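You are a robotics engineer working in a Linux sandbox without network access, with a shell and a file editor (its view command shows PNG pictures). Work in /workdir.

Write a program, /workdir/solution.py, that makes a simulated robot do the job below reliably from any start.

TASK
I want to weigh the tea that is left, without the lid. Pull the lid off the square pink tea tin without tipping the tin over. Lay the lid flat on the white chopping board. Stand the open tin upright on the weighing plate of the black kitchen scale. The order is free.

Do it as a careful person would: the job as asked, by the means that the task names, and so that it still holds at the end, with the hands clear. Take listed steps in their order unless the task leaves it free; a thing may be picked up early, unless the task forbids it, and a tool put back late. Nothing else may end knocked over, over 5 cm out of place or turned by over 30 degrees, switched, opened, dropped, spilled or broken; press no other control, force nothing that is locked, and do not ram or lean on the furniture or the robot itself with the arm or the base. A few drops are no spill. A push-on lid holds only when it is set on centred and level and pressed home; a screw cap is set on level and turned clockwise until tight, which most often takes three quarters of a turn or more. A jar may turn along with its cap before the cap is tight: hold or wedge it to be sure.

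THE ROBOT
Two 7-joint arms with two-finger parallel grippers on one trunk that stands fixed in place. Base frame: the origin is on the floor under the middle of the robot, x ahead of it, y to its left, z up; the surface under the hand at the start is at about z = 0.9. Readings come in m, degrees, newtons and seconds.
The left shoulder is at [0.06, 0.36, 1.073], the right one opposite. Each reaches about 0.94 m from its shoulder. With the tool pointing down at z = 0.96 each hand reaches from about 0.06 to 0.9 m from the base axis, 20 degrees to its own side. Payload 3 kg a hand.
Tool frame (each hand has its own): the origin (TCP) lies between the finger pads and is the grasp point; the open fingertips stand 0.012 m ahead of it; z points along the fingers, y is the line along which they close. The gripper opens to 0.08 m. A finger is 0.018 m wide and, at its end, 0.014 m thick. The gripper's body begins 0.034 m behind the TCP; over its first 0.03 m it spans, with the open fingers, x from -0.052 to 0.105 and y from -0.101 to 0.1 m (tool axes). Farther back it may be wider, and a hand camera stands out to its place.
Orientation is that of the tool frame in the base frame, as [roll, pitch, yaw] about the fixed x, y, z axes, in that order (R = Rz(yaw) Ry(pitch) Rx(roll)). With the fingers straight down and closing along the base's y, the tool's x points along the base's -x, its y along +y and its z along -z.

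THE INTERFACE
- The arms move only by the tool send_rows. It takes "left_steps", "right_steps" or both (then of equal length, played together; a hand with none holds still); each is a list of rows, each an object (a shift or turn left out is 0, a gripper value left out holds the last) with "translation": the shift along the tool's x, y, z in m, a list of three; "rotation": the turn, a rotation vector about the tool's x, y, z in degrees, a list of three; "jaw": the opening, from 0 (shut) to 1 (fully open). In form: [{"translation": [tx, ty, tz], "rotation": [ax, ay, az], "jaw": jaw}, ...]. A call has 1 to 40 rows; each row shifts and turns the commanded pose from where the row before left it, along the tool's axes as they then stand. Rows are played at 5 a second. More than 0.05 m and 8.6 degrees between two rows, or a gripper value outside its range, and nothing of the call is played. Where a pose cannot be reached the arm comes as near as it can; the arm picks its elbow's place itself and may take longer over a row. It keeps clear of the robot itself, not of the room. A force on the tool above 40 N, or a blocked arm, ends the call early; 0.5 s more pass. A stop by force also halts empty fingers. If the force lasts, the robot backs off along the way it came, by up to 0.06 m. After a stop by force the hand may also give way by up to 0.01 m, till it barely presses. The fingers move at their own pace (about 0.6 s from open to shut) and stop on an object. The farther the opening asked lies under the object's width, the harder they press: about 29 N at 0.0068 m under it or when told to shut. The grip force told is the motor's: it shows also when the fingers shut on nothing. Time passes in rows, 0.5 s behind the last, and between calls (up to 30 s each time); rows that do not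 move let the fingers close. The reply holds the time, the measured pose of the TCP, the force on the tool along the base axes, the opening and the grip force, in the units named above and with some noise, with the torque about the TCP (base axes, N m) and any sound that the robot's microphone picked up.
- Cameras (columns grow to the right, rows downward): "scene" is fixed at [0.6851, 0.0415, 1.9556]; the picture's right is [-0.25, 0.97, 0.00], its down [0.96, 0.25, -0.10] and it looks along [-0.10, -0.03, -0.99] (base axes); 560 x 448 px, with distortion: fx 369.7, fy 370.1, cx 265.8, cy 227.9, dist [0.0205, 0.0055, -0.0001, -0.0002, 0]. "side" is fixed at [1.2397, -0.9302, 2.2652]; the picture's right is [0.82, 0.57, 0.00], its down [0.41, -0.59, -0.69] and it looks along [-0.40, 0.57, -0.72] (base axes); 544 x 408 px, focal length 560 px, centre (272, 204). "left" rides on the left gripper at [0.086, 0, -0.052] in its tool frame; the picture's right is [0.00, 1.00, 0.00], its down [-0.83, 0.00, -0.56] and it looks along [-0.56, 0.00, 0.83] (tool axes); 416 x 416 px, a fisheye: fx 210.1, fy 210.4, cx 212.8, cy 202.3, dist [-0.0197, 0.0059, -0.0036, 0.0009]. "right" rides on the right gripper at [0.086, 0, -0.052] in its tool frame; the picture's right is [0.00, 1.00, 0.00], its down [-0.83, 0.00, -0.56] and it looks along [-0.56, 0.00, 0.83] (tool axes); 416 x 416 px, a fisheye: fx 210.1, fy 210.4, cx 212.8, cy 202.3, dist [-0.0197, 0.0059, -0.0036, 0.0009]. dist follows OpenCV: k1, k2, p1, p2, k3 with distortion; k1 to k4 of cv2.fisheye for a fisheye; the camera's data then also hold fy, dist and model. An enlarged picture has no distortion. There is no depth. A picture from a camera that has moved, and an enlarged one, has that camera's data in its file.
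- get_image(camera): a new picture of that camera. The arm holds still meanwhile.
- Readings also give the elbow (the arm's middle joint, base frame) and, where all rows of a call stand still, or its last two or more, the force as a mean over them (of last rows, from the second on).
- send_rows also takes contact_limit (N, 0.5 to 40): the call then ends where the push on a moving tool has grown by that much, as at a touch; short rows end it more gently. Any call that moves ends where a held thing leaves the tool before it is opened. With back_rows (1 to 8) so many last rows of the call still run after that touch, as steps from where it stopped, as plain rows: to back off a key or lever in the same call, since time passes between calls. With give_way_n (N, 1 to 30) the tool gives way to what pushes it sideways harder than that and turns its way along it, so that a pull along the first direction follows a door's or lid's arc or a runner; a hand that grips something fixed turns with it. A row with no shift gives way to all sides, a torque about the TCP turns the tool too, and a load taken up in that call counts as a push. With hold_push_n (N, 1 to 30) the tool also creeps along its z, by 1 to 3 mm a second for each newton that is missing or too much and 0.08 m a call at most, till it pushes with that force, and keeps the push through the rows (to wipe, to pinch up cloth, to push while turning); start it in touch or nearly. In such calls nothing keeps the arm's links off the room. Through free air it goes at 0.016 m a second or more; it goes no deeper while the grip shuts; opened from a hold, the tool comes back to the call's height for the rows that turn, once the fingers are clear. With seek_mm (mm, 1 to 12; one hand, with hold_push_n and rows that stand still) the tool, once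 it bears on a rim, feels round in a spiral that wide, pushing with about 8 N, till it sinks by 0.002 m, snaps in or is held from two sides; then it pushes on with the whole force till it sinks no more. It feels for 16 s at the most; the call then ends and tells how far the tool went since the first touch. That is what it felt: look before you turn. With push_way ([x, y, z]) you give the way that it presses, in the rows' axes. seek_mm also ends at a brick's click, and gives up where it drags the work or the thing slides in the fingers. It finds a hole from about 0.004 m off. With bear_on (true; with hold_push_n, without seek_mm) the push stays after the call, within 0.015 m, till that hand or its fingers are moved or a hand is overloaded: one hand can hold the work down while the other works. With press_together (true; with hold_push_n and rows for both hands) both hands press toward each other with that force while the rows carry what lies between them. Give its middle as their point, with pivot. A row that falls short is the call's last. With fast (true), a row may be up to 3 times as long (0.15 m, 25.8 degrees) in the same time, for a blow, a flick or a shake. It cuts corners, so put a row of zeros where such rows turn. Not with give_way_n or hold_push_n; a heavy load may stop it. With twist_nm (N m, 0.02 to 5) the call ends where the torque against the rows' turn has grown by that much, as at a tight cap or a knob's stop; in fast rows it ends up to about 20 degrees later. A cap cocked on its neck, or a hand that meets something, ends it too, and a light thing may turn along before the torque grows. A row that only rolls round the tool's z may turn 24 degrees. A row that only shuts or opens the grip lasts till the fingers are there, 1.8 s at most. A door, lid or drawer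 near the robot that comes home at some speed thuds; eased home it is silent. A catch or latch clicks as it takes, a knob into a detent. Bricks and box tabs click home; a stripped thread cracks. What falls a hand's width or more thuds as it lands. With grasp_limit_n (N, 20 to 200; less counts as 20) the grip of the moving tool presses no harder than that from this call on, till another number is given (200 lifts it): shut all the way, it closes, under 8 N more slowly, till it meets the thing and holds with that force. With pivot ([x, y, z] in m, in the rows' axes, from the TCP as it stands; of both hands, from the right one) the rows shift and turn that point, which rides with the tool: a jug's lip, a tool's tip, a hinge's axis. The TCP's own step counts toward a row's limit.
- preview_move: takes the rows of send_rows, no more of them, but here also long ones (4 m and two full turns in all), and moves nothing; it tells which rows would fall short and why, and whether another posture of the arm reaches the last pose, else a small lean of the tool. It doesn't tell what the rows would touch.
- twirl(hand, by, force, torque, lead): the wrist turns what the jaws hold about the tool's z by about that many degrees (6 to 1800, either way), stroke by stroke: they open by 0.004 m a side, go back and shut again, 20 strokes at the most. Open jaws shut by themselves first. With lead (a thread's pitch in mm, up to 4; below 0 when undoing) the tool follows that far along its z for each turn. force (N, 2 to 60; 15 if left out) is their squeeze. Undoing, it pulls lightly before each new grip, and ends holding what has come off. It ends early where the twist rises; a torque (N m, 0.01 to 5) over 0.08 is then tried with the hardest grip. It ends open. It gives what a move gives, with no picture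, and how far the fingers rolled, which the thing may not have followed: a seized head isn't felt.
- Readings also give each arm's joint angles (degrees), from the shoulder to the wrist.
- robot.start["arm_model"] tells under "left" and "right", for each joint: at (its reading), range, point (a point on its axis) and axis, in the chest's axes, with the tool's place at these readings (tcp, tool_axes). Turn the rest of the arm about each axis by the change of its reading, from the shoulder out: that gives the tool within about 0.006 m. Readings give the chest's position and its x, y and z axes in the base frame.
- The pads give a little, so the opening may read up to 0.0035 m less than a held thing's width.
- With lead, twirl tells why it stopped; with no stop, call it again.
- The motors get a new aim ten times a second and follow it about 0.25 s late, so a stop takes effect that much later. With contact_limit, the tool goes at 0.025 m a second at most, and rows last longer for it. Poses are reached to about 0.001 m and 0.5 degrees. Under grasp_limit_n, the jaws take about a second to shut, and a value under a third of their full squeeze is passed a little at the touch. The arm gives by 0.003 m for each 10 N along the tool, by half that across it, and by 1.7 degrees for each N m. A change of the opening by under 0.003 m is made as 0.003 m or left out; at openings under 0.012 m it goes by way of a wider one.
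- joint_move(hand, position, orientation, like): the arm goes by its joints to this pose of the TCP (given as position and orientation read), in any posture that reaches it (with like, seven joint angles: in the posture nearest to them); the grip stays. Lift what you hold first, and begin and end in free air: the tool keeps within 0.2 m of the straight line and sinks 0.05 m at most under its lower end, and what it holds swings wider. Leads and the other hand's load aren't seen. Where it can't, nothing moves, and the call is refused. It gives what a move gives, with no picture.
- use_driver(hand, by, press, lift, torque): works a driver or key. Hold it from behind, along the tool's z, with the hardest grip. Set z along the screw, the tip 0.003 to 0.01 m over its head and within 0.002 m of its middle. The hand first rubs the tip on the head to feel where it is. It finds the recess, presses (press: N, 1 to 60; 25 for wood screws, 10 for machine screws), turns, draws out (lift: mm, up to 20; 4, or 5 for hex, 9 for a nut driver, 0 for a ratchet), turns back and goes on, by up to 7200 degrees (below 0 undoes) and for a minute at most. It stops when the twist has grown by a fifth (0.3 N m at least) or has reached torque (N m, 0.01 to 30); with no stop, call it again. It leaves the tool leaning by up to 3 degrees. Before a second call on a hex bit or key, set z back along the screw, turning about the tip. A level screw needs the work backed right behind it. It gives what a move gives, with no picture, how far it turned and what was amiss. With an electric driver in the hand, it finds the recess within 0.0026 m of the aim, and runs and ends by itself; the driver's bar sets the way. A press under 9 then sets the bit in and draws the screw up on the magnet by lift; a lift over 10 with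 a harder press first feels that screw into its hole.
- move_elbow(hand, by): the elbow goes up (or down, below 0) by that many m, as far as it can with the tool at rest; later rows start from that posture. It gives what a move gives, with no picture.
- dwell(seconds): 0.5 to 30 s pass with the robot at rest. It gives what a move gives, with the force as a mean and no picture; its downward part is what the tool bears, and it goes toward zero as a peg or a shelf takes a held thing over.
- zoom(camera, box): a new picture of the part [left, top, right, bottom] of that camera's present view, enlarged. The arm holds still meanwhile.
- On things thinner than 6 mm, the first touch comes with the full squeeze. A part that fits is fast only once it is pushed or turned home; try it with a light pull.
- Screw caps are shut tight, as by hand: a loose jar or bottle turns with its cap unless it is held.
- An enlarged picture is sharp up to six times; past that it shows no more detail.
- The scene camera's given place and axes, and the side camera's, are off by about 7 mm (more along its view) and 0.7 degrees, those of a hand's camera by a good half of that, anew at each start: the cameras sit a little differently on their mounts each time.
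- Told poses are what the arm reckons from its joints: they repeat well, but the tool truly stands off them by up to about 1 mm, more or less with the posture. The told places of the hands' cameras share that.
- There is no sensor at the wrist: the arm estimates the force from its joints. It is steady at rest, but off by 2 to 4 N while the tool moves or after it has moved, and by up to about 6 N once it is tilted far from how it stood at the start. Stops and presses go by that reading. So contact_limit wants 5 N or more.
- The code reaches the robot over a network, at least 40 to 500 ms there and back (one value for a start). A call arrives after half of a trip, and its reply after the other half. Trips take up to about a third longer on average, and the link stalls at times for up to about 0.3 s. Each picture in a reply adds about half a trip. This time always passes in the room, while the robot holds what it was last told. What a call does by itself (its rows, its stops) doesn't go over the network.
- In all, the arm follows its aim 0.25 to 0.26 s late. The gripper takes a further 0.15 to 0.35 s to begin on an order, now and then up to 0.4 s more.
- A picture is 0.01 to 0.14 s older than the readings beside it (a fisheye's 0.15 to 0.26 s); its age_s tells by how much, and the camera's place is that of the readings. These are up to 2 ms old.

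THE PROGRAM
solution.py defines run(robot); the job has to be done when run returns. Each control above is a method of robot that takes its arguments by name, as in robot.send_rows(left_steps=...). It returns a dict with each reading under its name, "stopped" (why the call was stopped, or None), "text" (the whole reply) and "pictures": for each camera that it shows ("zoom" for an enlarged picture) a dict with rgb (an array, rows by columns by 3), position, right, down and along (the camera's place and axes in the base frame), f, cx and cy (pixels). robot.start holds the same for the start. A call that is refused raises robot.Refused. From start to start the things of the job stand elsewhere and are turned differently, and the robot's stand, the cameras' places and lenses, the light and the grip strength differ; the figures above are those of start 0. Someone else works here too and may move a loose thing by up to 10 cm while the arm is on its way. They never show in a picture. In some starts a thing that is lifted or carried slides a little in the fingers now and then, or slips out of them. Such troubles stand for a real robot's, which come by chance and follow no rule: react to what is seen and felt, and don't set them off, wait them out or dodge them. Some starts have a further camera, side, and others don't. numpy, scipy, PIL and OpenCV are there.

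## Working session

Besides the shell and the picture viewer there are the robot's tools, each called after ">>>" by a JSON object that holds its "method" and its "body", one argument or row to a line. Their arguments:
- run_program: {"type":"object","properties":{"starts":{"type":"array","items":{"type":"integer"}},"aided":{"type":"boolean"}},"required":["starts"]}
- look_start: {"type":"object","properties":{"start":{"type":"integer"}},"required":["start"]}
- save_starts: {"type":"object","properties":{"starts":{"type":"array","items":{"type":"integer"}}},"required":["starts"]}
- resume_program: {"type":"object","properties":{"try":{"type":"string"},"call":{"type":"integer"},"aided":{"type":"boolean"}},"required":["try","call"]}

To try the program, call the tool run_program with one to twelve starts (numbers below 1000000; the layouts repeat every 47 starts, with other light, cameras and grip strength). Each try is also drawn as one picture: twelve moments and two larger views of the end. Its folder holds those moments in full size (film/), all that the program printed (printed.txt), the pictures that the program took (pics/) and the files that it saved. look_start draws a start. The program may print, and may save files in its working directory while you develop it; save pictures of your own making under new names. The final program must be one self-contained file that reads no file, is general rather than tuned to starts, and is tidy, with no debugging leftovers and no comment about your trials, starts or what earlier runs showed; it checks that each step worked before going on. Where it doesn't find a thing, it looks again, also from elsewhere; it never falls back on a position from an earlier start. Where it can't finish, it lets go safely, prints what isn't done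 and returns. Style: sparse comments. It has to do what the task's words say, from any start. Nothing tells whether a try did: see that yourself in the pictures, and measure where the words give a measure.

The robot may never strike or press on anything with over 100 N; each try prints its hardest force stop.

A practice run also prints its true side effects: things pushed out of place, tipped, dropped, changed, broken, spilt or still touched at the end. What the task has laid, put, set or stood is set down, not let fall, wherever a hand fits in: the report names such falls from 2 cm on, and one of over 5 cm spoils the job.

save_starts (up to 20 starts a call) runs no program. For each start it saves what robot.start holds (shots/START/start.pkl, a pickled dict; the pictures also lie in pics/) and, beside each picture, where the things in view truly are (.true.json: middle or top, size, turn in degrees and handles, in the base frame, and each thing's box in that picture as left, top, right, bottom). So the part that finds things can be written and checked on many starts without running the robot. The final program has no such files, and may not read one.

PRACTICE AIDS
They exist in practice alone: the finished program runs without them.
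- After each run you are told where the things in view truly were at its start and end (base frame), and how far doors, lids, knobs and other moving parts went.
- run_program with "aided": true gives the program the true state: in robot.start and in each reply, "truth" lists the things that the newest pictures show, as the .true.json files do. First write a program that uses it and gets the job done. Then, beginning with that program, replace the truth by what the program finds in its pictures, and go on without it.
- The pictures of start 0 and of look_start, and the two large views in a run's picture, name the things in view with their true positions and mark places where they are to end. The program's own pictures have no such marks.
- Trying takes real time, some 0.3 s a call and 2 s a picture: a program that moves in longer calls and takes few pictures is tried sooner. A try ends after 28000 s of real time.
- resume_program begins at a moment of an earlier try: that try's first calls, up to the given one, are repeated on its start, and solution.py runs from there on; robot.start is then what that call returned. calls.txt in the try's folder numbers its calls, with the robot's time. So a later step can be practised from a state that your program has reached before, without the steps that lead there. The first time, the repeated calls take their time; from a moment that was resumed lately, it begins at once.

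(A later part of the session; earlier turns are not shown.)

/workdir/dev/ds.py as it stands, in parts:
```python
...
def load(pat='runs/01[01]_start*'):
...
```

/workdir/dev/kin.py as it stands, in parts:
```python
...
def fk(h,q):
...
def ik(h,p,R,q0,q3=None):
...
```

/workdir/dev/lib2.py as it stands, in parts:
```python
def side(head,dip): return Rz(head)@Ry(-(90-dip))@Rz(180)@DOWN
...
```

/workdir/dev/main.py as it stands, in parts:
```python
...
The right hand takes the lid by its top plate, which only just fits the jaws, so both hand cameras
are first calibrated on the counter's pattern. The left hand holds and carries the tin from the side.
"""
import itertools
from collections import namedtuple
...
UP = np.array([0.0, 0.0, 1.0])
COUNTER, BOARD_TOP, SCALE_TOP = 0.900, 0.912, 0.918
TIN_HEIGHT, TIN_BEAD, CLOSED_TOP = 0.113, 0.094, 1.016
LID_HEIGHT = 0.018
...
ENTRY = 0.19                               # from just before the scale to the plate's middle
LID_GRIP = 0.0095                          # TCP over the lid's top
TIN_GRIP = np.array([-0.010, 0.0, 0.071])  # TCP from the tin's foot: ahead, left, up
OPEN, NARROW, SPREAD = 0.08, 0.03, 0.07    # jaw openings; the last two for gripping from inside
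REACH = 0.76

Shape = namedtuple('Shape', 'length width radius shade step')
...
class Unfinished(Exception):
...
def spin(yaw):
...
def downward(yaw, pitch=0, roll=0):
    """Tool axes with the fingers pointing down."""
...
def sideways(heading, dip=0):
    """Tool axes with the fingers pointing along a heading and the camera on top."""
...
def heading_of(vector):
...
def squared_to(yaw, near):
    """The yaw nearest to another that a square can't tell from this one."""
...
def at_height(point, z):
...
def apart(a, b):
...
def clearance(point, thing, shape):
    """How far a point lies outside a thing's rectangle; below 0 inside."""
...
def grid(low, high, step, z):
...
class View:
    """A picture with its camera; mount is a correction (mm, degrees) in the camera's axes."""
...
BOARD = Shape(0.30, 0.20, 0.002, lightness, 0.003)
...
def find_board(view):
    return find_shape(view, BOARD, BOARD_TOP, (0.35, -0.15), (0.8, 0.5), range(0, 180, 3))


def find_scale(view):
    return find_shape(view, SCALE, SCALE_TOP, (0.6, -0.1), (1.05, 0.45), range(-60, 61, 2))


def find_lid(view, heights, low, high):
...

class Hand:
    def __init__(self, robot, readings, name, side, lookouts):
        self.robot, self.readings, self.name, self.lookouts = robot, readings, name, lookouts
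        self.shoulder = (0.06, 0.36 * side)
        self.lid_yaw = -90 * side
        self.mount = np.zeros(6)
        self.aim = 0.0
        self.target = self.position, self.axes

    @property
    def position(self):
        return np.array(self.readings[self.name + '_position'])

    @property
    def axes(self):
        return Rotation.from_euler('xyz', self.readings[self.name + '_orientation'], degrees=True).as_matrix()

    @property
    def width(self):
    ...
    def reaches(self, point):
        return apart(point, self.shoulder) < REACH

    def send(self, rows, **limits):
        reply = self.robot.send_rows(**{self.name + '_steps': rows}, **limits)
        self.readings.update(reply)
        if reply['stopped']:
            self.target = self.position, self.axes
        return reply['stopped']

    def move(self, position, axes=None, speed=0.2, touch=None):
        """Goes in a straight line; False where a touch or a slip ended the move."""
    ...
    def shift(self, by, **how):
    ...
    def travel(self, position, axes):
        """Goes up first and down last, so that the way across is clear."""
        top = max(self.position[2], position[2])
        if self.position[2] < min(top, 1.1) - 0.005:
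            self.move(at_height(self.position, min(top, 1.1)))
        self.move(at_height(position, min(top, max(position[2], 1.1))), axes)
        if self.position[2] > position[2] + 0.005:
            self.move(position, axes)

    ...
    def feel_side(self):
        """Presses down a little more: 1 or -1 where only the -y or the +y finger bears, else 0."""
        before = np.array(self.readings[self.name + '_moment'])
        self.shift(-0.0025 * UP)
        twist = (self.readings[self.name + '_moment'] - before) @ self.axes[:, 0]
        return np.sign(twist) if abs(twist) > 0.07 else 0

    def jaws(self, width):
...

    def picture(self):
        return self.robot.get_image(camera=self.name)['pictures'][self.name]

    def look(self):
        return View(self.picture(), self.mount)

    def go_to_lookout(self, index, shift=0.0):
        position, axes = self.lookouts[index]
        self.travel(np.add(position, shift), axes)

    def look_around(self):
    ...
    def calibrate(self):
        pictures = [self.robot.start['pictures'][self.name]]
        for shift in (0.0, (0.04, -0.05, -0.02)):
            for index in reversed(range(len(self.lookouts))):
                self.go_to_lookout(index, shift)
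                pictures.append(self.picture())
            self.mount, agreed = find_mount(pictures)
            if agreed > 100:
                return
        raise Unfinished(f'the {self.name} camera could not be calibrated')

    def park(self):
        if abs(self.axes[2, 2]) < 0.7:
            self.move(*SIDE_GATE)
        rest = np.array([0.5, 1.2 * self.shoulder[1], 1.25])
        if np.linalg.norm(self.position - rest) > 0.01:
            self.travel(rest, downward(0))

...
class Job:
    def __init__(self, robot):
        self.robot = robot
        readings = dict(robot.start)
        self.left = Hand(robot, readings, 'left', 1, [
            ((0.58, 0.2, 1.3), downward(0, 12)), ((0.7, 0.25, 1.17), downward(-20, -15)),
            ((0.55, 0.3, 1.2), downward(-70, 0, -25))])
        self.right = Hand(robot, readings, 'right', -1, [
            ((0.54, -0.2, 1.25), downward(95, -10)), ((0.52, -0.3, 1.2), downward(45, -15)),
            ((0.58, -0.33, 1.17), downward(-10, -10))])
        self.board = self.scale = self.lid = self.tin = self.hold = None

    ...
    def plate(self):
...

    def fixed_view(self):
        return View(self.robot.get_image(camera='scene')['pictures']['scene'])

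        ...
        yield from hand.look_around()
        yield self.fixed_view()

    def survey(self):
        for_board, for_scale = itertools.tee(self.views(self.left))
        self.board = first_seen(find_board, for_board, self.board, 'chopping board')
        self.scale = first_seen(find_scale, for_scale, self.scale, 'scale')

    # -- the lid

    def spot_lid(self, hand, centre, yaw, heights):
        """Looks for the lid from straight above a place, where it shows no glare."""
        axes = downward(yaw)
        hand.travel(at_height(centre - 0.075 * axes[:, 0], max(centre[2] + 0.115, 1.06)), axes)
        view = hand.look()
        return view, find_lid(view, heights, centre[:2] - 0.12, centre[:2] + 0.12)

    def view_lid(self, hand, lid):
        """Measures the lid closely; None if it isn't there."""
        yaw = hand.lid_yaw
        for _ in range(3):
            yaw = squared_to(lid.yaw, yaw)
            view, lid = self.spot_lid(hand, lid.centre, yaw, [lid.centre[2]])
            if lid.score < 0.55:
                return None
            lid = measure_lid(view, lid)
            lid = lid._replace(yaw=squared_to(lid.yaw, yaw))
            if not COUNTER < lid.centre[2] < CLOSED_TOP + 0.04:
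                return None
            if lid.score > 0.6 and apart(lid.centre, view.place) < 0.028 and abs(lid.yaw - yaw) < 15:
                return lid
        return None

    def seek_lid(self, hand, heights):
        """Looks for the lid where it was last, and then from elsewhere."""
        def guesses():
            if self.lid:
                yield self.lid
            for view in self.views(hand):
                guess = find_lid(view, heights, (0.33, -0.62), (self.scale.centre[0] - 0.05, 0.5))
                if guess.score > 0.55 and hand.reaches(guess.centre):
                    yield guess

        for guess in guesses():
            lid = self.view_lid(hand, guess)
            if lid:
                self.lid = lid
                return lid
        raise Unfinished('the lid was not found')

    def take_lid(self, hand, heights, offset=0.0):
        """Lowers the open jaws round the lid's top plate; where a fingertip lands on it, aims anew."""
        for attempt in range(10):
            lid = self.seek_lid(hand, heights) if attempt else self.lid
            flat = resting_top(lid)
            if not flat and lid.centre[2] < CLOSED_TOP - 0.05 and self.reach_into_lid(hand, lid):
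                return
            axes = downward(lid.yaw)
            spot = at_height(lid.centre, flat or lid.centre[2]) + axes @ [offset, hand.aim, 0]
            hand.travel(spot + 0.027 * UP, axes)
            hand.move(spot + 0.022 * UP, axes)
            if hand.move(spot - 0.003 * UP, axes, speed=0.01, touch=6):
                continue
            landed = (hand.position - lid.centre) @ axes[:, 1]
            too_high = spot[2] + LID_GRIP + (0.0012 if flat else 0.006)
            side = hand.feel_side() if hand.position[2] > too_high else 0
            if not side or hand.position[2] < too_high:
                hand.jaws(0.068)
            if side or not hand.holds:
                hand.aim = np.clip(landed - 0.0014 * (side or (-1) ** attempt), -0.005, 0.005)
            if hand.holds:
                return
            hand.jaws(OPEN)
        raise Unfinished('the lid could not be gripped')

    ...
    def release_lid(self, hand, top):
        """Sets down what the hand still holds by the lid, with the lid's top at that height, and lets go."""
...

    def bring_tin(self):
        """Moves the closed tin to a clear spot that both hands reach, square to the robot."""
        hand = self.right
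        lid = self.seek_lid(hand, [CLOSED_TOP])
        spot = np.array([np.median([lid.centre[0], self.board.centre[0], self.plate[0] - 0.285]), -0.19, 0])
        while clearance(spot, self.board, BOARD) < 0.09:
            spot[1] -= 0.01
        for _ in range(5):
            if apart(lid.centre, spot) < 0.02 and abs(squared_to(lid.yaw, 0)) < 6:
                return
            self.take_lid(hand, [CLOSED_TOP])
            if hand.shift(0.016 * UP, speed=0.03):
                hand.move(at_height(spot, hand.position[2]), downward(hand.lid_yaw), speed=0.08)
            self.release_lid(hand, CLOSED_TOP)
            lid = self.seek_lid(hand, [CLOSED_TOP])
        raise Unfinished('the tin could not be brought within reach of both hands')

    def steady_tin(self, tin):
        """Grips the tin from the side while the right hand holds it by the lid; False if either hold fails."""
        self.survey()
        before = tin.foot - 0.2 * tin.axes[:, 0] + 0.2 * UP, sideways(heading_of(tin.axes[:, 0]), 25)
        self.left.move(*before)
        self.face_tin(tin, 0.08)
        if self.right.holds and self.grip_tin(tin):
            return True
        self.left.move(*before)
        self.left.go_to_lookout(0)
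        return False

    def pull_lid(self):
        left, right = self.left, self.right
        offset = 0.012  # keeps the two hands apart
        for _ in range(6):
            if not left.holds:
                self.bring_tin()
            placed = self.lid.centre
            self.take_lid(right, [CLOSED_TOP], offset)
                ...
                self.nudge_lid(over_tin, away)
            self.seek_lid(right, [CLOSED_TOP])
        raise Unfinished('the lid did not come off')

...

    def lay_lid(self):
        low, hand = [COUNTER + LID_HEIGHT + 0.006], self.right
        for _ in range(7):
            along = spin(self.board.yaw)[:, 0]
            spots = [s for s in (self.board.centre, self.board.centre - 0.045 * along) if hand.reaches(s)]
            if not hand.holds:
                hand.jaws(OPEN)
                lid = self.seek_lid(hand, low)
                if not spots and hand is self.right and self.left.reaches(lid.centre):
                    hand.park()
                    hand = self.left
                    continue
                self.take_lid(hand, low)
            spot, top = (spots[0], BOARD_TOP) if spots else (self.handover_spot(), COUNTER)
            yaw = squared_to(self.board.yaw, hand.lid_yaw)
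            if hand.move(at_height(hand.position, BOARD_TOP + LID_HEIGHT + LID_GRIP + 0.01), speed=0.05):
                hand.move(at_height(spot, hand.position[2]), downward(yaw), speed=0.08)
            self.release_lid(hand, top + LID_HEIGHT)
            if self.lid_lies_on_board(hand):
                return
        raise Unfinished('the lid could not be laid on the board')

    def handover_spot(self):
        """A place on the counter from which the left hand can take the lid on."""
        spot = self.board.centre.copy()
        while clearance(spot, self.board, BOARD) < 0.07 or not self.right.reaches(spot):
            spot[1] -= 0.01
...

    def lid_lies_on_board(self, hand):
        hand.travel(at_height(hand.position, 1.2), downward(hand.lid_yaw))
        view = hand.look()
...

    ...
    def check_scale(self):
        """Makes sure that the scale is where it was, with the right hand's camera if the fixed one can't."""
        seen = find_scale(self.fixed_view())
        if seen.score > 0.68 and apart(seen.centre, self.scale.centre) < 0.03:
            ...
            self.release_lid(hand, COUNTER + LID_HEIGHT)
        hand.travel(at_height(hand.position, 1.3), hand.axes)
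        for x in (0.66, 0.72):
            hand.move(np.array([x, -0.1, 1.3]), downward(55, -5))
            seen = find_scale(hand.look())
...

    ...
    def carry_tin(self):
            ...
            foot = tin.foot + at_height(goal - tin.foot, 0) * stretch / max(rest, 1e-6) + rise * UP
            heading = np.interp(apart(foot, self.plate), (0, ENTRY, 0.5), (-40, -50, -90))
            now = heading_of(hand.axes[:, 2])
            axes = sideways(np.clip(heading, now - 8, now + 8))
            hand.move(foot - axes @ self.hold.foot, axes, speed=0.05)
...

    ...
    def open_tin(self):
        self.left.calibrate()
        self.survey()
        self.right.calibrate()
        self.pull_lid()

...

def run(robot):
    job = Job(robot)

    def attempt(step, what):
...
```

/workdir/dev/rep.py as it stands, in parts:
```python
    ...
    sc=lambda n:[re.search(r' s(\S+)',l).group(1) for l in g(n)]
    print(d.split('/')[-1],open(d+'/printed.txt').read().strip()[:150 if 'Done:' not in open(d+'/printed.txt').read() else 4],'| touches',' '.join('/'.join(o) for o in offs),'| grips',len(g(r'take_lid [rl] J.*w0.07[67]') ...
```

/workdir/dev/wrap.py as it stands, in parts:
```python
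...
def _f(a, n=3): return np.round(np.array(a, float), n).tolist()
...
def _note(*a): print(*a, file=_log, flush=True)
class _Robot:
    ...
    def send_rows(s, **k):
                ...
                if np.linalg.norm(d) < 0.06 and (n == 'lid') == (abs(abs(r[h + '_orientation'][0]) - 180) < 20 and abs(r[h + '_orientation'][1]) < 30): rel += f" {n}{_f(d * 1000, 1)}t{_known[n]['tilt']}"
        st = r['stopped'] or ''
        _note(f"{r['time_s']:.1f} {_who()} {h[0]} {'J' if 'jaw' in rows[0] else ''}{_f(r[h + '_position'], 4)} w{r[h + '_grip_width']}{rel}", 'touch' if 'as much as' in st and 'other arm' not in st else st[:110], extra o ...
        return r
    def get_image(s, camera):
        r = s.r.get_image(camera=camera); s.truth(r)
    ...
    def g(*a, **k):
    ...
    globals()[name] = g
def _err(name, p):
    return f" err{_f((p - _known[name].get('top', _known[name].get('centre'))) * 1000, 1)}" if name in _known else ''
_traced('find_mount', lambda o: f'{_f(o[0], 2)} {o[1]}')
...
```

View /workdir/dev/c.png

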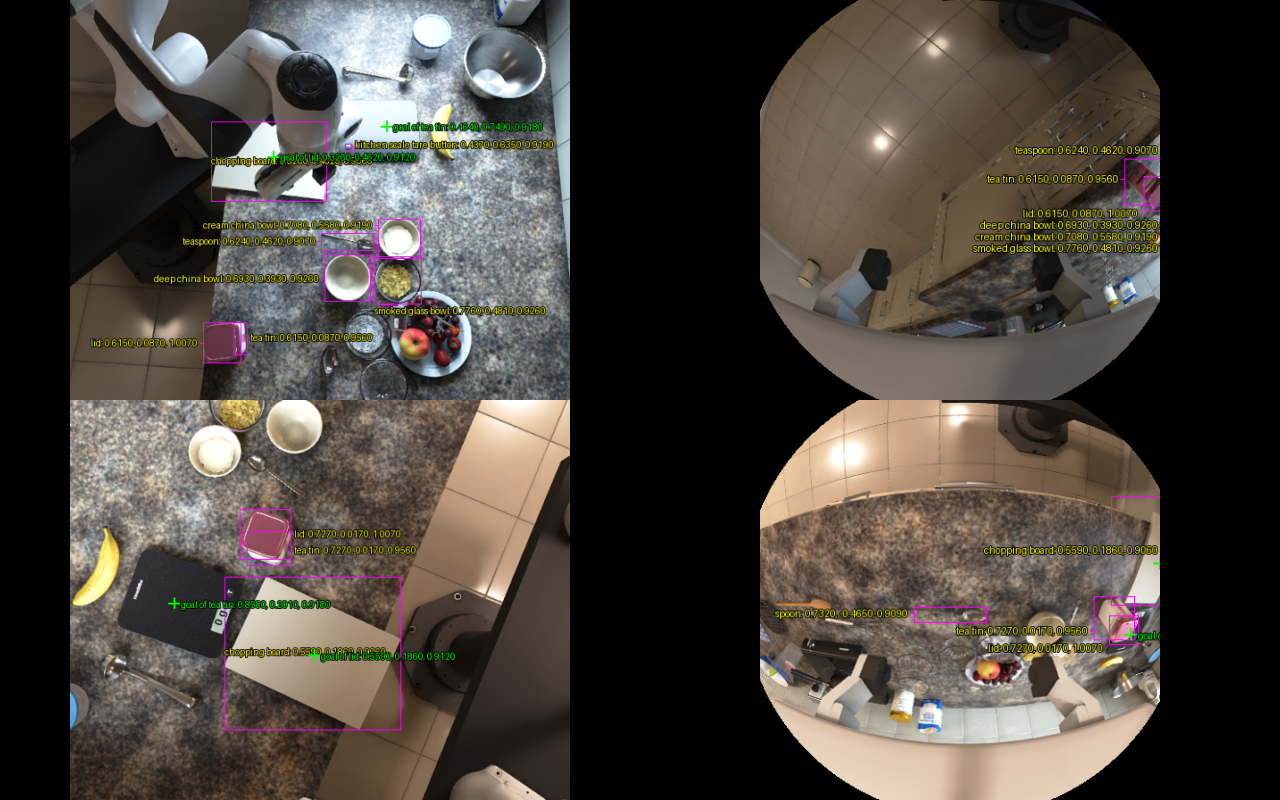

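>>> {"method": "save_starts", "body": {
  "starts": [30,32,77,79]
}}

```text
shots/30: start.pkl, pics/000_scene.true.json, pics/000_right.true.json, pics/000_left.true.json, pics/000_side.true.json
shots/32: start.pkl, pics/000_scene.true.json, pics/000_right.true.json, pics/000_left.true.json, pics/000_side.true.json
shots/77: start.pkl, pics/000_scene.true.json, pics/000_right.true.json, pics/000_left.true.json, pics/000_side.true.json
shots/79: start.pkl, pics/000_scene.true.json, pics/000_right.true.json, pics/000_left.true.json, pics/000_side.true.json
```

```bash
cd /workdir; cat dev/kin.py; echo ------; cat dev/k2.py | head -40; python3 - <<'E'
import pickle,numpy as np
for s in (30,77,32,79):
    d=pickle.load(open(f'/workdir/shots/{s}/start.pkl','rb'))
    print(s,d['left_position'],d['left_orientation'],d['right_position'],d['right_orientation'],{k:(np.round(p['position'],2).tolist()) for k,p in d['pictures'].items() if k in('scene','side')})
print([(j['range']) for j in d['arm_model']['left']['joints']] if 'joints' in d['arm_model']['left'] else d['arm_model']['left'].keys())
import glob
for f in sorted(glob.glob('/workdir/shots/*/start.pkl'),key=lambda f:int(f.split('/')[-2]))[:8]:
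    d=pickle.load(open(f,'rb')); print(f.split('/')[-2],d['left_position'],d['right_position'],np.round(d['pictures']['scene']['position'],2),np.round(d['pictures']['scene']['along'],2))
E
```

```text
import sys; sys.path.insert(0,'dev')
from lib import *
from scipy.optimize import least_squares
d=pickle.load(open('shots/0/start.pkl','rb'))
CH=np.array([0,0,1.073])
def fk(h,q):
    m=d['arm_model'][h]; R=np.eye(3); t=np.zeros(3); pts=[]
    for i in range(7):
        a=np.array(m['axis'][i]); a/=np.linalg.norm(a); p=np.array(m['point'][i])
        pts.append(R@p+t+CH)
        Q=Rot.from_rotvec(a*np.radians(q[i]-m['at'][i])).as_matrix()
        t=t+R@(p-Q@p); R=R@Q
    return R@m['tcp']+t+CH,R@np.array(m['tool_axes']).T,np.array(pts)
def ik(h,p,R,q0,q3=None):
    rg=np.array(d['arm_model'][h]['range'])
    def f(q):
        P,Q,_=fk(h,q)
        return np.r_[(P-p)*1000,Rot.from_matrix(Q@R.T).as_rotvec(degrees=True)*3,(q-q0)*0.003 if q3 is None else (q[2]-q3)]
    s=least_squares(f,np.clip(q0,rg[:,0]+1,rg[:,1]-1),bounds=(rg[:,0],rg[:,1]))
    return s.x,np.abs(s.fun[:6]).max()
def side(head,dip): return Rz(head)@Ry(-(90-dip))@Rz(180)@DOWN
if __name__=='__main__':
    print(np.round(side(0,10),2))
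    for p,head in (((0.55,-0.2),-50),((0.55,-0.2),-70),((0.5,-0.15),-50),((0.48,-0.2),-55),((0.6,-0.2),-45),((0.6,0.1),-25),((0.8,0.25),-8),((0.9,0.15),-14)):
      for dip in (10,20,30):
        for q3 in (0,30):
            q,e=ik('left',np.r_[p,0.975],side(head,dip),np.array([45,30,q3,90,0,0,-170.]),q3)
            pts=fk('left',q)[2]
            print(p,head,dip,q3,np.round(q),round(e,1),'elbow',np.round(pts[3],2),'wrist',np.round(pts[4],2))
------
from kin import *
rng=np.random.default_rng(0)
for p,heads in (((0.55,-0.2),(-75,-90,-105)),((0.5,-0.15),(-90,)),((0.65,0.1),(-60,)),((0.808,0.251),(-40,-60)),((0.908,0.151),(-30,-40,-50))):
  for head in heads:
    for dip in (10,):
        for q3 in (-20,0,20):
          for q5 in (130,):
            q,e=ik('left',np.r_[p,0.975],side(head,dip),np.array([30,30,q3,90,q5,70,50.]),q3)
            pts=fk('left',q)[2]
            print(p,head,dip,q3,np.round(q).astype(int),round(e,1),'elbow',np.round(pts[3],2),'wrist',np.round(pts[4],2))
30 [0.4302, 0.5224, 1.1899] [-179.9, -0.1, 180.0] [0.4829, 0.0473, 1.1827] [180.0, 0.0, -180.0] {'scene': [0.69, 0.27, 1.93], 'side': [0.6, -0.33, 1.61]}
77 [0.4107, 0.4806, 1.2488] [180.0, 0.0, 180.0] [0.5524, 0.0195, 1.1501] [180.0, 0.0, -180.0] {'scene': [0.43, 0.58, 1.94], 'side': [0.55, -0.58, 1.87]}
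32 [0.5392, 0.2474, 1.1511] [180.0, 0.0, 180.0] [0.5447, -0.1729, 1.2247] [180.0, 0.1, -180.0] {'scene': [0.59, 0.14, 1.89], 'side': [1.14, -0.46, 1.98]}
79 [0.4267, 0.2989, 1.2485] [-179.9, 0.0, 180.0] [0.6705, -0.1821, 1.182] [180.0, 0.1, -180.0] {'scene': [0.42, 0.12, 1.86], 'side': [0.65, 0.7, 1.57]}
dict_keys(['at', 'range', 'point', 'axis', 'slides', 'tcp', 'tool_axes'])
0 [0.5059, 0.1328, 1.172] [0.5638, -0.2741, 1.2186] [0.69 0.04 1.96] [-0.1  -0.03 -0.99]
1 [0.5835, 0.0536, 1.2262] [0.3969, -0.3374, 1.1868] [ 0.52 -0.18  1.92] [-0.01  0.2  -0.98]
2 [0.5458, 0.0111, 1.254] [0.4274, -0.3996, 1.1966] [ 0.53 -0.18  2.31] [ 0.07  0.08 -0.99]
3 [0.5774, 0.1082, 1.2366] [0.4841, -0.3039, 1.2036] [ 0.53 -0.03  1.92] [ 0.09 -0.03 -1.  ]
4 [0.6143, 0.2293, 1.2201] [0.5407, -0.2579, 1.1661] [0.55 0.16 1.87] [ 0.07 -0.2  -0.98]
5 [0.5018, 0.1935, 1.2186] [0.4673, -0.2955, 1.2276] [ 0.51 -0.13  1.9 ] [ 0.02  0.25 -0.97]
6 [0.5388, 0.2159, 1.1856] [0.4852, -0.1787, 1.2315] [0.94 0.14 1.93] [-0.38 -0.04 -0.93]
7 [0.5651, 0.0578, 1.2333] [0.5038, -0.3581, 1.2282] [ 0.8  -0.01  1.95] [-0.21 -0.07 -0.98]
```

```bash
cd /workdir; cat > dev/k3.py <<'E'
from kin import *
import main as M
rg=np.array(d['arm_model']['left']['range']); print(rg.tolist())
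S=np.array([0.06,0.36,0])
print('level grip: rel heading vs distance; joint margin, q')
for dist in (0.3,0.36,0.42,0.5,0.58,0.66,0.75,0.85):
    row=[]
    for rel in (-90,-75,-60,-45,-30,-15,0):
        best=(-99,None)
        for q3 in (-30,0,30):
            q,e=ik('left',S+[dist,0,0.975],M.sideways(rel),np.array([20,20,q3,110,120,70,50.]),q3)
            m=np.minimum(q-rg[:,0],rg[:,1]-q).min() if e<1 else -9
            if m>best[0]: best=(m,q)
        row.append(f'{best[0]:4.0f}')
        if rel==-60: keep=best[1],fk('left',best[1])[2]
    print(dist,*row,np.round(keep[0]).astype(int),np.round(keep[1][3],2),np.round(keep[1][4],2))
print('down')
for dist in (0.25,0.3,0.4,0.7,0.74,0.78,0.82,0.86):
    print(dist,[round(ik('right',np.array([0.06+dist,-0.36,z]),M.downward(90),np.array([0,20,0,100,0,70,90.]))[1],1) for z in (0.93,1.03,1.13,1.2,1.3)])
E
cd /workdir; PYTHONPATH=dev OMP_NUM_THREADS=1 timeout 550 python3 dev/k3.py
```

```text
Traceback (most recent call last):
  File "/workdir/dev/k3.py", line 1, in <module>
    from kin import *
  File "/workdir/dev/kin.py", line 2, in <module>
    from lib import *
  File "/workdir/dev/lib.py", line 1, in <module>
    import numpy as np, cv2, pickle
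ModuleNotFoundError: No module named 'cv2'
```

```bash
cd /workdir; OMP_NUM_THREADS=1 timeout 550 python3 dev/k3.py
```

```text
[[-164.0, 164.0], [-99.0, 99.0], [-164.0, 164.0], [6.0, 174.0], [-164.0, 164.0], [-33.0, 179.0], [-209.0, 119.0]]
level grip: rel heading vs distance; joint margin, q
0.3   23   14    5   -9   -9   -9   -9 [-73  -9  30 169  78  98  17] [0.11 0.37 1.4 ] [0.23 0.53 1.06]
0.36   32   22   13    4   -9   -9   -9 [-65  -2  30 161  85  93  20] [0.12 0.4  1.39] [0.29 0.52 1.06]
0.42   42   31   21   13    6    2   -9 [-60   6  30 153  89  87  22] [0.15 0.43 1.38] [0.35 0.52 1.06]
0.5   55   44   34   25   19    8   -9 [-53  15  30 140  92  81  26] [0.18 0.46 1.36] [0.42 0.52 1.05]
0.58   63   58   47   40   31    9   -9 [-48  25  30 127  92  75  30] [0.22 0.48 1.33] [0.5  0.52 1.05]
0.66   52   61   63   54   33   10   -9 [-43  35  30 111  90  69  36] [0.26 0.49 1.29] [0.57 0.51 1.05]
0.75   31   46   55   57   37   12   -9 [-14  44   0  90 101  79  45] [0.33 0.43 1.24] [0.65 0.51 1.04]
0.85   -9   -9   35   45   45   18   -9 [-12  64   0  55  99  74  59] [0.37 0.43 1.14] [0.74 0.5  1.02]
down
0.25 [np.float64(31.8), np.float64(57.1), np.float64(83.2), np.float64(63.7), np.float64(7.0)]
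0.3 [np.float64(15.3), np.float64(57.2), np.float64(93.2), np.float64(70.9), np.float64(16.8)]
0.4 [np.float64(27.7), np.float64(61.6), np.float64(97.8), np.float64(123.1), np.float64(42.0)]
0.7 [np.float64(86.6), np.float64(105.6), np.float64(127.9), np.float64(144.9), np.float64(170.6)]
0.74 [np.float64(96.9), np.float64(114.4), np.float64(135.4), np.float64(151.6), np.float64(176.2)]
0.78 [np.float64(107.7), np.float64(124.0), np.float64(143.7), np.float64(159.0), np.float64(182.6)]
0.82 [np.float64(118.9), np.float64(134.0), np.float64(152.5), np.float64(167.0), np.float64(189.4)]
0.86 [np.float64(129.9), np.float64(144.2), np.float64(161.5), np.float64(175.2), np.float64(196.3)]
```

```bash
cd /workdir; cat > dev/k4.py <<'E'
from kin import *
import main as M, glob, json
for h,y in (('right',-0.36),('left',0.36)):
    print(h,np.array(d['arm_model'][h]['range'])[6],[(yaw,int(ik(h,np.array([0.6,y,1.03]),M.downward(yaw),np.array([0,20,0,100,0,70,0.]))[0][6])) for yaw in (-60,60)])
for yaw,pitch in ((90,0),(0,0),(0,-10),(0,-20),(180,0)):
  out=[]
  for z in (0.93,1.03,1.05,1.10,1.13,1.2,1.3):
    lo,hi=0.5,0.95; q=np.array([0,20,0,100,0,70,yaw if yaw<100 else -180.])
    for _ in range(8):
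        m=(lo+hi)/2; q2,e=ik('right',np.array([0.06+m,-0.36,z]),M.downward(yaw,pitch),q)
        if e<0.3: lo=m
        else: hi=m
    out.append(round(lo,3))
  print(yaw,pitch,out)
T=[]
for s in list(range(20)):
    k={}
    for f in glob.glob(f'shots/{s}/pics/*.true.json'):
        j=json.load(open(f)); j=j if isinstance(j,list) else j.get('things',j)
        for x in j: k[x['name']+('_top' if 'top' in x else '')]=x
    p=[v['top'] for n,v in k.items() if 'scale' in n and 'top' in v]
    if p and 'tea tin' in k: T.append((np.array(k['tea tin']['centre'][:2])-p[0][:2]+[0.858,0.201]).round(2).tolist())
print(T)
E
OMP_NUM_THREADS=1 timeout 550 python3 dev/k4.py
```

```text
right [-209.  119.] [(-60, 59), (60, -59)]
left [-209.  119.] [(-60, -59), (60, 59)]
90 0 [0.5, 0.5, 0.5, 0.5, 0.5, 0.5, 0.5]
0 0 [0.804, 0.788, 0.783, 0.767, 0.757, 0.725, 0.662]
0 -10 [0.841, 0.827, 0.822, 0.809, 0.799, 0.769, 0.709]
0 -20 [0.873, 0.862, 0.859, 0.846, 0.837, 0.811, 0.757]
180 0 [0.804, 0.788, 0.783, 0.767, 0.757, 0.725, 0.662]
[[0.47, -0.23], [0.6, -0.28], [0.54, -0.4], [0.56, -0.27], [0.56, -0.09], [0.64, -0.23], [0.52, -0.17], [0.61, -0.41], [0.56, -0.32], [0.49, -0.11], [0.55, -0.36], [0.59, -0.36], [0.56, -0.11], [0.57, -0.23], [0.62, -0.42], [0.61, -0.24], [0.51, -0.35], [0.55, -0.16], [0.54, -0.15], [0.53, -0.17]]
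```

>>> {"method": "save_starts", "body": {
  "starts": [36,37,38,39,40]
}}

```text
shots/36: start.pkl, pics/000_scene.true.json, pics/000_right.true.json, pics/000_left.true.json, pics/000_side.true.json
shots/37: start.pkl, pics/000_scene.true.json, pics/000_right.true.json, pics/000_left.true.json, pics/000_side.true.json
shots/38: start.pkl, pics/000_scene.true.json, pics/000_right.true.json, pics/000_left.true.json, pics/000_side.true.json
shots/39: start.pkl, pics/000_scene.true.json, pics/000_right.true.json, pics/000_left.true.json, pics/000_side.true.json
shots/40: start.pkl, pics/000_scene.true.json, pics/000_right.true.json, pics/000_left.true.json, pics/000_side.true.json
```

```bash
cd /workdir; cat > dev/lay.py <<'E'
import glob,json,sys,numpy as np
def truth(s):
    k={}
    for f in glob.glob(f'/workdir/shots/{s}/pics/*.true.json'):
        j=json.load(open(f)); j=j if isinstance(j,list) else j.get('things',j)
        for x in j: k[x['name']+('_top' if 'top' in x else '')]=x
    return k
if __name__=='__main__':
  for s in sys.argv[1:]:
    k=truth(s)
    print(s,[(n[:11],v.get('top',v.get('centre'))[:2],v.get('yaw')) for n,v in k.items() if n=='tea tin' or 'top' in v])
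E
python3 dev/lay.py 30 32 36 37 38 39 40; ls shots | tr '\n' ' '
```

```text
30 [('tea tin', [0.615, 0.087], -35.0), ('chopping bo', [0.326, 0.462], 42.0), ('kitchen sca', [0.464, 0.749], -41.0)]
32 [('tea tin', [0.727, 0.017], 94.0), ('chopping bo', [0.559, 0.186], -2.0), ('kitchen sca', [0.858, 0.201], -86.0)]
36 [('tea tin', [0.542, -0.331], -104.0), ('chopping bo', [0.572, 0.283], -93.0), ('kitchen sca', [0.908, 0.201], -86.0)]
37 [('tea tin', [0.654, -0.26], 6.0), ('chopping bo', [0.609, 0.167], 90.0), ('kitchen sca', [0.858, 0.201], -86.0)]
38 [('tea tin', [0.492, -0.209], -130.0), ('chopping bo', [0.545, 0.235], -74.0), ('kitchen sca', [0.858, 0.151], -86.0)]
39 [('tea tin', [0.519, -0.131], 155.0), ('chopping bo', [0.546, 0.363], -78.0), ('kitchen sca', [0.858, 0.251], -86.0)]
40 [('tea tin', [0.476, -0.108], 32.0), ('chopping bo', [0.47, 0.23], 88.0), ('kitchen sca', [0.808, 0.201], -86.0)]
0 1 10 11 12 13 14 15 16 17 18 19 2 3 30 32 36 37 38 39 4 40 5 6 7 77 79 8 9 
```

```bash
cd /workdir/dev; cp main.py main_022.py; python3 - <<'E'
s=open('main.py').read()
def rep(a,b,n=1):
    global s
    assert s.count(a)==n,(s.count(a),a)
    s=s.replace(a,b)
def between(a,b,new):
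    global s
    assert s.count(a)==1 and s.count(b)==1,(a,b)
    s=s[:s.index(a)]+new+s[s.index(b):]
rep('''are first calibrated on the counter's pattern. The left hand holds and carries the tin from the side.
''','''are first calibrated on the counter's pattern. The left hand holds and carries the tin from the side.
Places are in the base frame, turned so that x runs into the counter.
''')
rep("REACH = 0.76\n","REACH = 0.25, 0.76                         # from the shoulder, with the fingers pointing down\n")
rep("(0.35, -0.15), (0.8, 0.5), range(0, 180, 3))","(0.35, -0.25), (0.8, 0.5), range(0, 180, 3))")
rep("(0.6, -0.1), (1.05, 0.45), range(-60, 61, 2))","(0.6, -0.15), (1.05, 0.45), range(-60, 61, 2))")
between("class Hand:","    @property\n    def width(self):",'''class Link:
    """Passes on the robot's readings and pictures in the turned frame."""

    def __init__(self, robot):
        self.robot, self.readings, self.frame = robot, dict(robot.start), np.eye(3)

    def turned(self, picture):
        return {**picture, **{key: picture[key] @ self.frame for key in ('position', 'right', 'down', 'along')}}

    def picture(self, camera):
        return self.turned(self.robot.get_image(camera=camera)['pictures'][camera])


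class Hand:
    def __init__(self, link, name, side, lookouts):
        self.link, self.readings, self.name, self.side, self.lookouts = link, link.readings, name, side, lookouts
        self.lid_yaw = -90 * side
        self.mount = np.zeros(6)
        self.aim = 0.0
        self.target = self.position, self.axes

    @property
    def shoulder(self):
        return np.array([0.06, 0.36 * self.side, 0]) @ self.link.frame

    @property
    def position(self):
        return self.readings[self.name + '_position'] @ self.link.frame

    @property
    def axes(self):
        angles = self.readings[self.name + '_orientation']
        return self.link.frame.T @ Rotation.from_euler('xyz', angles, degrees=True).as_matrix()

''')
rep('''        return apart(point, self.shoulder) < REACH

''','''        return REACH[0] < apart(point, self.shoulder) < REACH[1]

    def eased(self, point, farthest=0.67):
        """The place nearest to a point that is neither cramped nor too far for the arm."""
        distance = apart(point, self.shoulder)
        return point + at_height(point - self.shoulder, 0) * (np.clip(distance, 0.35, farthest) / distance - 1)

''')
rep("reply = self.robot.send_rows(","reply = self.link.robot.send_rows(")
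rep('''        self.move(at_height(position, min(top, max(position[2], 1.1))), axes)
''','''        across = at_height(position, min(top, max(position[2], 1.1)))
        middle = (self.position + across) / 2
        if apart(middle, self.shoulder) < min(0.3, apart(middle, across)):
            self.move(self.eased(middle), axes)
        self.move(across, axes)
''')
rep("twist = (self.readings[self.name + '_moment'] - before) @ self.axes[:, 0]","twist = (self.readings[self.name + '_moment'] - before) @ self.link.frame @ self.axes[:, 0]")
rep('''    def picture(self):
        return self.robot.get_image(camera=self.name)['pictures'][self.name]

    def look(self):
        return View(self.picture(), self.mount)
''','''    def look(self):
        return View(self.link.picture(self.name), self.mount)
''')
rep("self.travel(np.add(position, shift), axes)","self.travel(self.eased(np.add(position, shift)), axes)")
rep("pictures = [self.robot.start['pictures'][self.name]]","pictures = [self.link.turned(self.link.robot.start['pictures'][self.name])]")
rep("pictures.append(self.picture())","pictures.append(self.link.picture(self.name))")
rep("rest = np.array([0.5, 1.2 * self.shoulder[1], 1.25])","rest = self.eased(np.array([0.5, 0.43 * self.side, 1.25]))")
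rep('''        self.robot = robot
        readings = dict(robot.start)
        self.left = Hand(robot, readings, 'left', 1, [''','''        self.link = Link(robot)
        self.left = Hand(self.link, 'left', 1, [''')
rep("Hand(robot, readings, 'right', -1, [","Hand(self.link, 'right', -1, [")
between("    def fixed_view(self):","    def survey(self):",'''    def make_room_for(self, hand):
        other = self.right if hand is self.left else self.left
        if not other.holds:
            other.park()

    def views(self, hand):
        self.make_room_for(hand)
        yield from hand.look_around()
        yield View(self.link.picture('scene'))

    def turn_frame(self, yaw):
        self.link.frame = spin(yaw)
        for hand in (self.left, self.right):
            hand.target = hand.position, hand.axes

    def face_counter(self):
        """Looks ahead and to both sides for the scale, whose front tells how the counter runs."""
        for guess in (0, 40, -40):
            self.turn_frame(guess)
            for scale in map(find_scale, self.views(self.left)):
                if scale.score > 0.75:
                    self.turn_frame(guess + scale.yaw)
                    return
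        raise Unfinished('the scale was not found')

''')
rep("find_scale(self.fixed_view())","find_scale(View(self.link.picture('scene')))")
rep('''    # -- the lid

''','''    def clear_spots(self, leftmost):
        """Places beside the board, on the strip of counter in front of the scale."""
        strip = grid((self.plate[0] - 0.37, -0.45), (self.plate[0] - 0.3, leftmost), 0.01, 0).reshape(-1, 3)
        spots = [spot for spot in strip if clearance(spot, self.board, BOARD) > 0.09]
        if not spots:
            raise Unfinished('there is no room beside the board')
        return spots

    def heading_at(self, foot):
        """Which way the left hand points with the tin there; near its shoulder it has to point more across."""
        shoulder = self.left.shoulder
        across = np.interp(apart(foot, shoulder), (0.35, 0.5, 0.6), (70, 32, 25))
        planned = np.interp(apart(foot, self.plate), (0, ENTRY, 0.45), (-44, -54, -92))
        return min(planned, heading_of(foot - shoulder) - across)

    # -- the lid

''')
rep('''        hand.travel(at_height(centre - 0.075 * axes[:, 0], max(centre[2] + 0.115, 1.06)), axes)
''','''        hand.travel(at_height(centre - CAMERA * axes[:, 0], max(centre[2] + 0.115, 1.06)), axes)
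''')
rep("LID_GRIP = 0.0095 ","CAMERA = 0.075                             # from the TCP to a good view, along the tool's x\nLID_GRIP = 0.0095 ")
rep('''            yaw = squared_to(lid.yaw, yaw)
            view, lid =''','''            yaw = squared_to(lid.yaw, yaw)
            if apart(lid.centre - CAMERA * downward(yaw)[:, 0], hand.shoulder) > REACH[1]:
                yaw += hand.lid_yaw
            view, lid =''')
between("    def seek_lid(self, hand, heights):","    def take_lid(",'''    def seek_lid(self, hands, heights):
        """Looks for the lid where it was last, and then from elsewhere; gives the first hand that reaches it."""
        def guesses():
            if self.lid:
                yield self.lid
            for view in itertools.chain(*map(self.views, hands)):
                guess = find_lid(view, heights, (0.33, -0.65), (self.scale.centre[0] - 0.05, 0.5))
                if guess.score > 0.55:
                    yield guess

        for guess in guesses():
            hand = next((hand for hand in hands if hand.reaches(guess.centre)), None)
            if hand:
                self.make_room_for(hand)
                self.lid = self.view_lid(hand, guess)
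                if self.lid:
                    return hand
        raise Unfinished('the lid was not found within reach')

''')
rep('''            lid = self.seek_lid(hand, heights) if attempt else self.lid
''','''            if attempt:
                self.seek_lid([hand], heights)
            lid = self.lid
''')
between("    def bring_tin(self):","    def steady_tin(",'''    def bring_tin(self):
        """Moves the closed tin to a clear spot that both hands reach, square to the left one."""
        def cost(spot):
            left, right = apart(spot, self.left.shoulder), apart(spot, self.right.shoulder)
            return apart(spot, self.lid.centre) + 10 * max(right - 0.73, left - 0.75, 0.52 - left, 0)

        for _ in range(6):
            hand = self.seek_lid([self.right, self.left], [CLOSED_TOP])
            spot = min(self.clear_spots(-0.2), key=cost)
            yaw = squared_to(self.heading_at(spot), hand.lid_yaw)
            if hand is self.right and apart(self.lid.centre, spot) < 0.02 and abs(self.lid.yaw - yaw) < 6:
                return
            self.take_lid(hand, [CLOSED_TOP])
            if hand.shift(0.016 * UP, speed=0.03):
                hand.move(at_height(hand.eased(spot, REACH[1]), hand.position[2]), downward(yaw), speed=0.08)
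            self.release_lid(hand, CLOSED_TOP)
        raise Unfinished('the tin could not be brought within reach of both hands')

''')
rep("            self.seek_lid(right, [CLOSED_TOP])\n","            self.seek_lid([right], [CLOSED_TOP])\n")
between("    def lay_lid(self):","    def lid_lies_on_board(",'''    def lay_lid(self):
        """Where the hand with the lid doesn't reach the board, it lays the lid down for the other one."""
        def board_spots(hand):
            offsets = itertools.product((0, -0.045, 0.045), (0, -0.02, 0.02), [0])
            return list(filter(hand.reaches, (self.board.centre + spin(self.board.yaw) @ o for o in offsets)))

        def stretch(spot):
            return max(apart(spot, self.left.shoulder), apart(spot, self.right.shoulder))

        low, hand = [COUNTER + LID_HEIGHT + 0.006], self.right
        for _ in range(7):
            if not hand.holds:
                hand.jaws(OPEN)
                hand = self.seek_lid(sorted((self.right, self.left), key=lambda h: not board_spots(h)), low)
                self.take_lid(hand, low)
            spots = board_spots(hand)
            spot, top = (spots[0], BOARD_TOP) if spots else (min(self.clear_spots(0.1), key=stretch), COUNTER)
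            yaw = squared_to(self.board.yaw, hand.lid_yaw)
            if hand.move(at_height(hand.position, BOARD_TOP + LID_HEIGHT + LID_GRIP + 0.01), speed=0.05):
                hand.move(at_height(spot, hand.position[2]), downward(yaw), speed=0.08)
            self.release_lid(hand, top + LID_HEIGHT)
            if self.lid_lies_on_board(hand):
                return
        raise Unfinished('the lid could not be laid on the board')

''')
rep("hand.travel(at_height(hand.position, 1.2), downward(hand.lid_yaw))","hand.travel(hand.eased(at_height(hand.position, 1.2), 0.7), downward(hand.lid_yaw))")
rep("        hand.travel(at_height(hand.position, 1.3), hand.axes)\n","        hand.travel(hand.eased(at_height(hand.position, 1.3)), hand.axes)\n")
rep("hand.move(np.array([x, -0.1, 1.3]), downward(55, -5))","hand.move(hand.eased(np.array([x, -0.14, 1.3])), downward(55, -5))")
rep('''            heading = np.interp(apart(foot, self.plate), (0, ENTRY, 0.5), (-40, -50, -90))
''','')
rep("sideways(np.clip(heading, now - 8, now + 8))","sideways(np.clip(self.heading_at(foot), now - 8, now + 8))")
rep('''        self.left.calibrate()
        self.survey()
        self.right.calibrate()
''','''        self.face_counter()
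        self.left.calibrate()
        self.survey()
        if apart(self.plate, self.left.shoulder) > 0.92:
            raise Unfinished('the scale is out of reach')
        self.right.calibrate()
''')
open('main.py','w').write(s)
w=open('wrap.py').read()
w=w.replace("def _err(name, p):\n    return f\" err{_f((p - ","_FR = [np.eye(3)]\n_tf = Job.turn_frame\ndef _turn(self, yaw):\n    _tf(self, yaw); _FR[0] = self.link.frame; _note('FRAME', yaw)\nJob.turn_frame = _turn\ndef _err(name, p):\n    return f\" err{_f((_FR[0] @ p - ")
w=w.replace("""{_f(r[h + '_position'], 4)} w""","""{_f(r[h + '_position'] @ _FR[0], 4)} w""")
w=w.replace("        st = r['stopped'] or ''\n","        st = r['stopped'] or ''\n        q = np.array(r[h + '_joint angles']); rg = np.array(s.start['arm_model'][h]['range']); mg = np.minimum(q - rg[:, 0], rg[:, 1] - q)\n        if mg.min() < 8: rel += f' LIMIT q{mg.argmin() + 1} {mg.min():.0f}'\n")
w=w.replace("def run(robot):\n    global _log\n","""_mv = Hand.move
def _move_checked(self, position, axes=None, speed=0.2, touch=None):
    ok = _mv(self, position, axes, speed, touch)
    e = np.linalg.norm(self.position - position); a = 0 if axes is None else np.degrees(Rotation.from_matrix(self.axes.T @ axes).magnitude())
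    if ok and (e > 0.004 or a > 2): _note('SHORT', self.name, _f(position), f'{e * 1000:.0f}mm {a:.0f}deg')
    return ok
Hand.move = _move_checked
def run(robot):
    global _log
    _FR[0] = np.eye(3)
""")
open('wrap.py','w').write(w)
r=open('rep.py').read()
r=r.replace("'stops',[","'short',len(g('SHORT')),'limit',len(g('LIMIT')),'stops',[")
open('rep.py','w').write(r)
E
awk 'length>120' main.py; cat main.py wrap.py > ../solution.py; cd ..; python3 -c "import solution"
```

```text
(no output)
```

>>> {"method": "run_program", "body": {
  "starts": [30,32],
  "aided": true
}}

```text
start 30: the program ran to its end; ended at 304 s after 220 calls; force stops 0; side effects: none; picture: runs/025_start30/film.png
truly, at the start (base frame, m): tea tin middle [0.615, 0.087, 0.956], turned -35.0 degrees; lid middle [0.615, 0.087, 1.007], turned -35.0 degrees; chopping board top [0.326, 0.462, 0.912], turned 42.0 degrees; kitchen scale pan top [0.464, 0.749, 0.918], turned -41.0 degrees; kitchen scale tare button middle [0.437, 0.635, 0.919], slid to -0.0 (shut 0.0, open 0.002); chopping board middle [0.326, 0.462, 0.906], turned 42.0 degrees; kitchen scale middle [0.452, 0.736, 0.909], turned -41.0 degrees; teaspoon middle [0.624, 0.462, 0.907], turned 35.0 degrees; cream china bowl middle [0.708, 0.558, 0.919], turned -45.0 degrees; deep china bowl middle [0.693, 0.393, 0.926], turned -45.0 degrees; smoked glass bowl middle [0.776, 0.481, 0.926], turned -45.0 degrees; ladle middle [0.328, 0.845, 0.93], turned 43.0 degrees
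truly, at the end (base frame, m): tea tin middle [0.466, 0.745, 0.974], turned 6.0 degrees; lid middle [0.664, 0.076, 0.909], turned -49.0 degrees; chopping board top [0.326, 0.462, 0.912], turned 42.0 degrees; kitchen scale pan top [0.464, 0.749, 0.918], turned -41.0 degrees; spoon middle [0.846, 0.189, 0.909], turned 130.0 degrees
truly, parts that move: kitchen scale tare button slides from 0 (shut) to 2 (open) mm: -0 at the start, -0 to -0 on the way, -0 at the end; top counter drawer slides from 0 (shut) to 475 (open) mm: 0 at the start, 0 to 0 on the way, 0 at the end; second counter drawer slides from 0 (shut) to 475 (open) mm: 0 at the start, 0 to 0 on the way, 0 at the end
Not done: laying the lid on the board; the lid was not found within reach.

start 32: the program ran to its end; ended at 207 s after 133 calls; force stops 0; side effects: none; picture: runs/025_start32/film.png
truly, at the start (base frame, m): tea tin middle [0.727, 0.017, 0.956], turned 94.0 degrees; lid middle [0.727, 0.017, 1.007], turned 94.0 degrees; chopping board top [0.559, 0.186, 0.912], turned -2.0 degrees; kitchen scale pan top [0.858, 0.201, 0.918], turned -86.0 degrees; chopping board middle [0.559, 0.186, 0.906], turned -2.0 degrees; kitchen scale tare button middle [0.758, 0.139, 0.919], slid to -0.0 (shut 0.0, open 0.002); deep china bowl middle [0.768, -0.212, 0.926], turned -90.0 degrees; kitchen scale middle [0.84, 0.2, 0.909], turned -86.0 degrees; teaspoon middle [0.768, -0.115, 0.907], turned -10.0 degrees; ladle middle [0.83, 0.365, 0.93], turned -2.0 degrees; glass sugar bowl middle [0.82, -0.339, 0.926], turned -90.0 degrees
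truly, at the end (base frame, m): tea tin middle [0.851, 0.205, 0.974], turned 54.0 degrees; lid middle [0.557, 0.2, 0.921], turned -1.0 degrees; chopping board top [0.559, 0.186, 0.912], turned -2.0 degrees; kitchen scale pan top [0.858, 0.201, 0.918], turned -86.0 degrees; spoon middle [0.732, -0.465, 0.909], turned 85.0 degrees; deep china bowl middle [0.768, -0.212, 0.926], turned -90.0 degrees; glass sugar bowl middle [0.82, -0.339, 0.926], turned -90.0 degrees
truly, parts that move: kitchen scale tare button slides from 0 (shut) to 2 (open) mm: -0 at the start, -0 to -0 on the way, -0 at the end; top counter drawer slides from 0 (shut) to 475 (open) mm: 0 at the start, 0 to 0 on the way, 0 at the end
Done: the open tin stands on the scale and the lid lies on the board.
```

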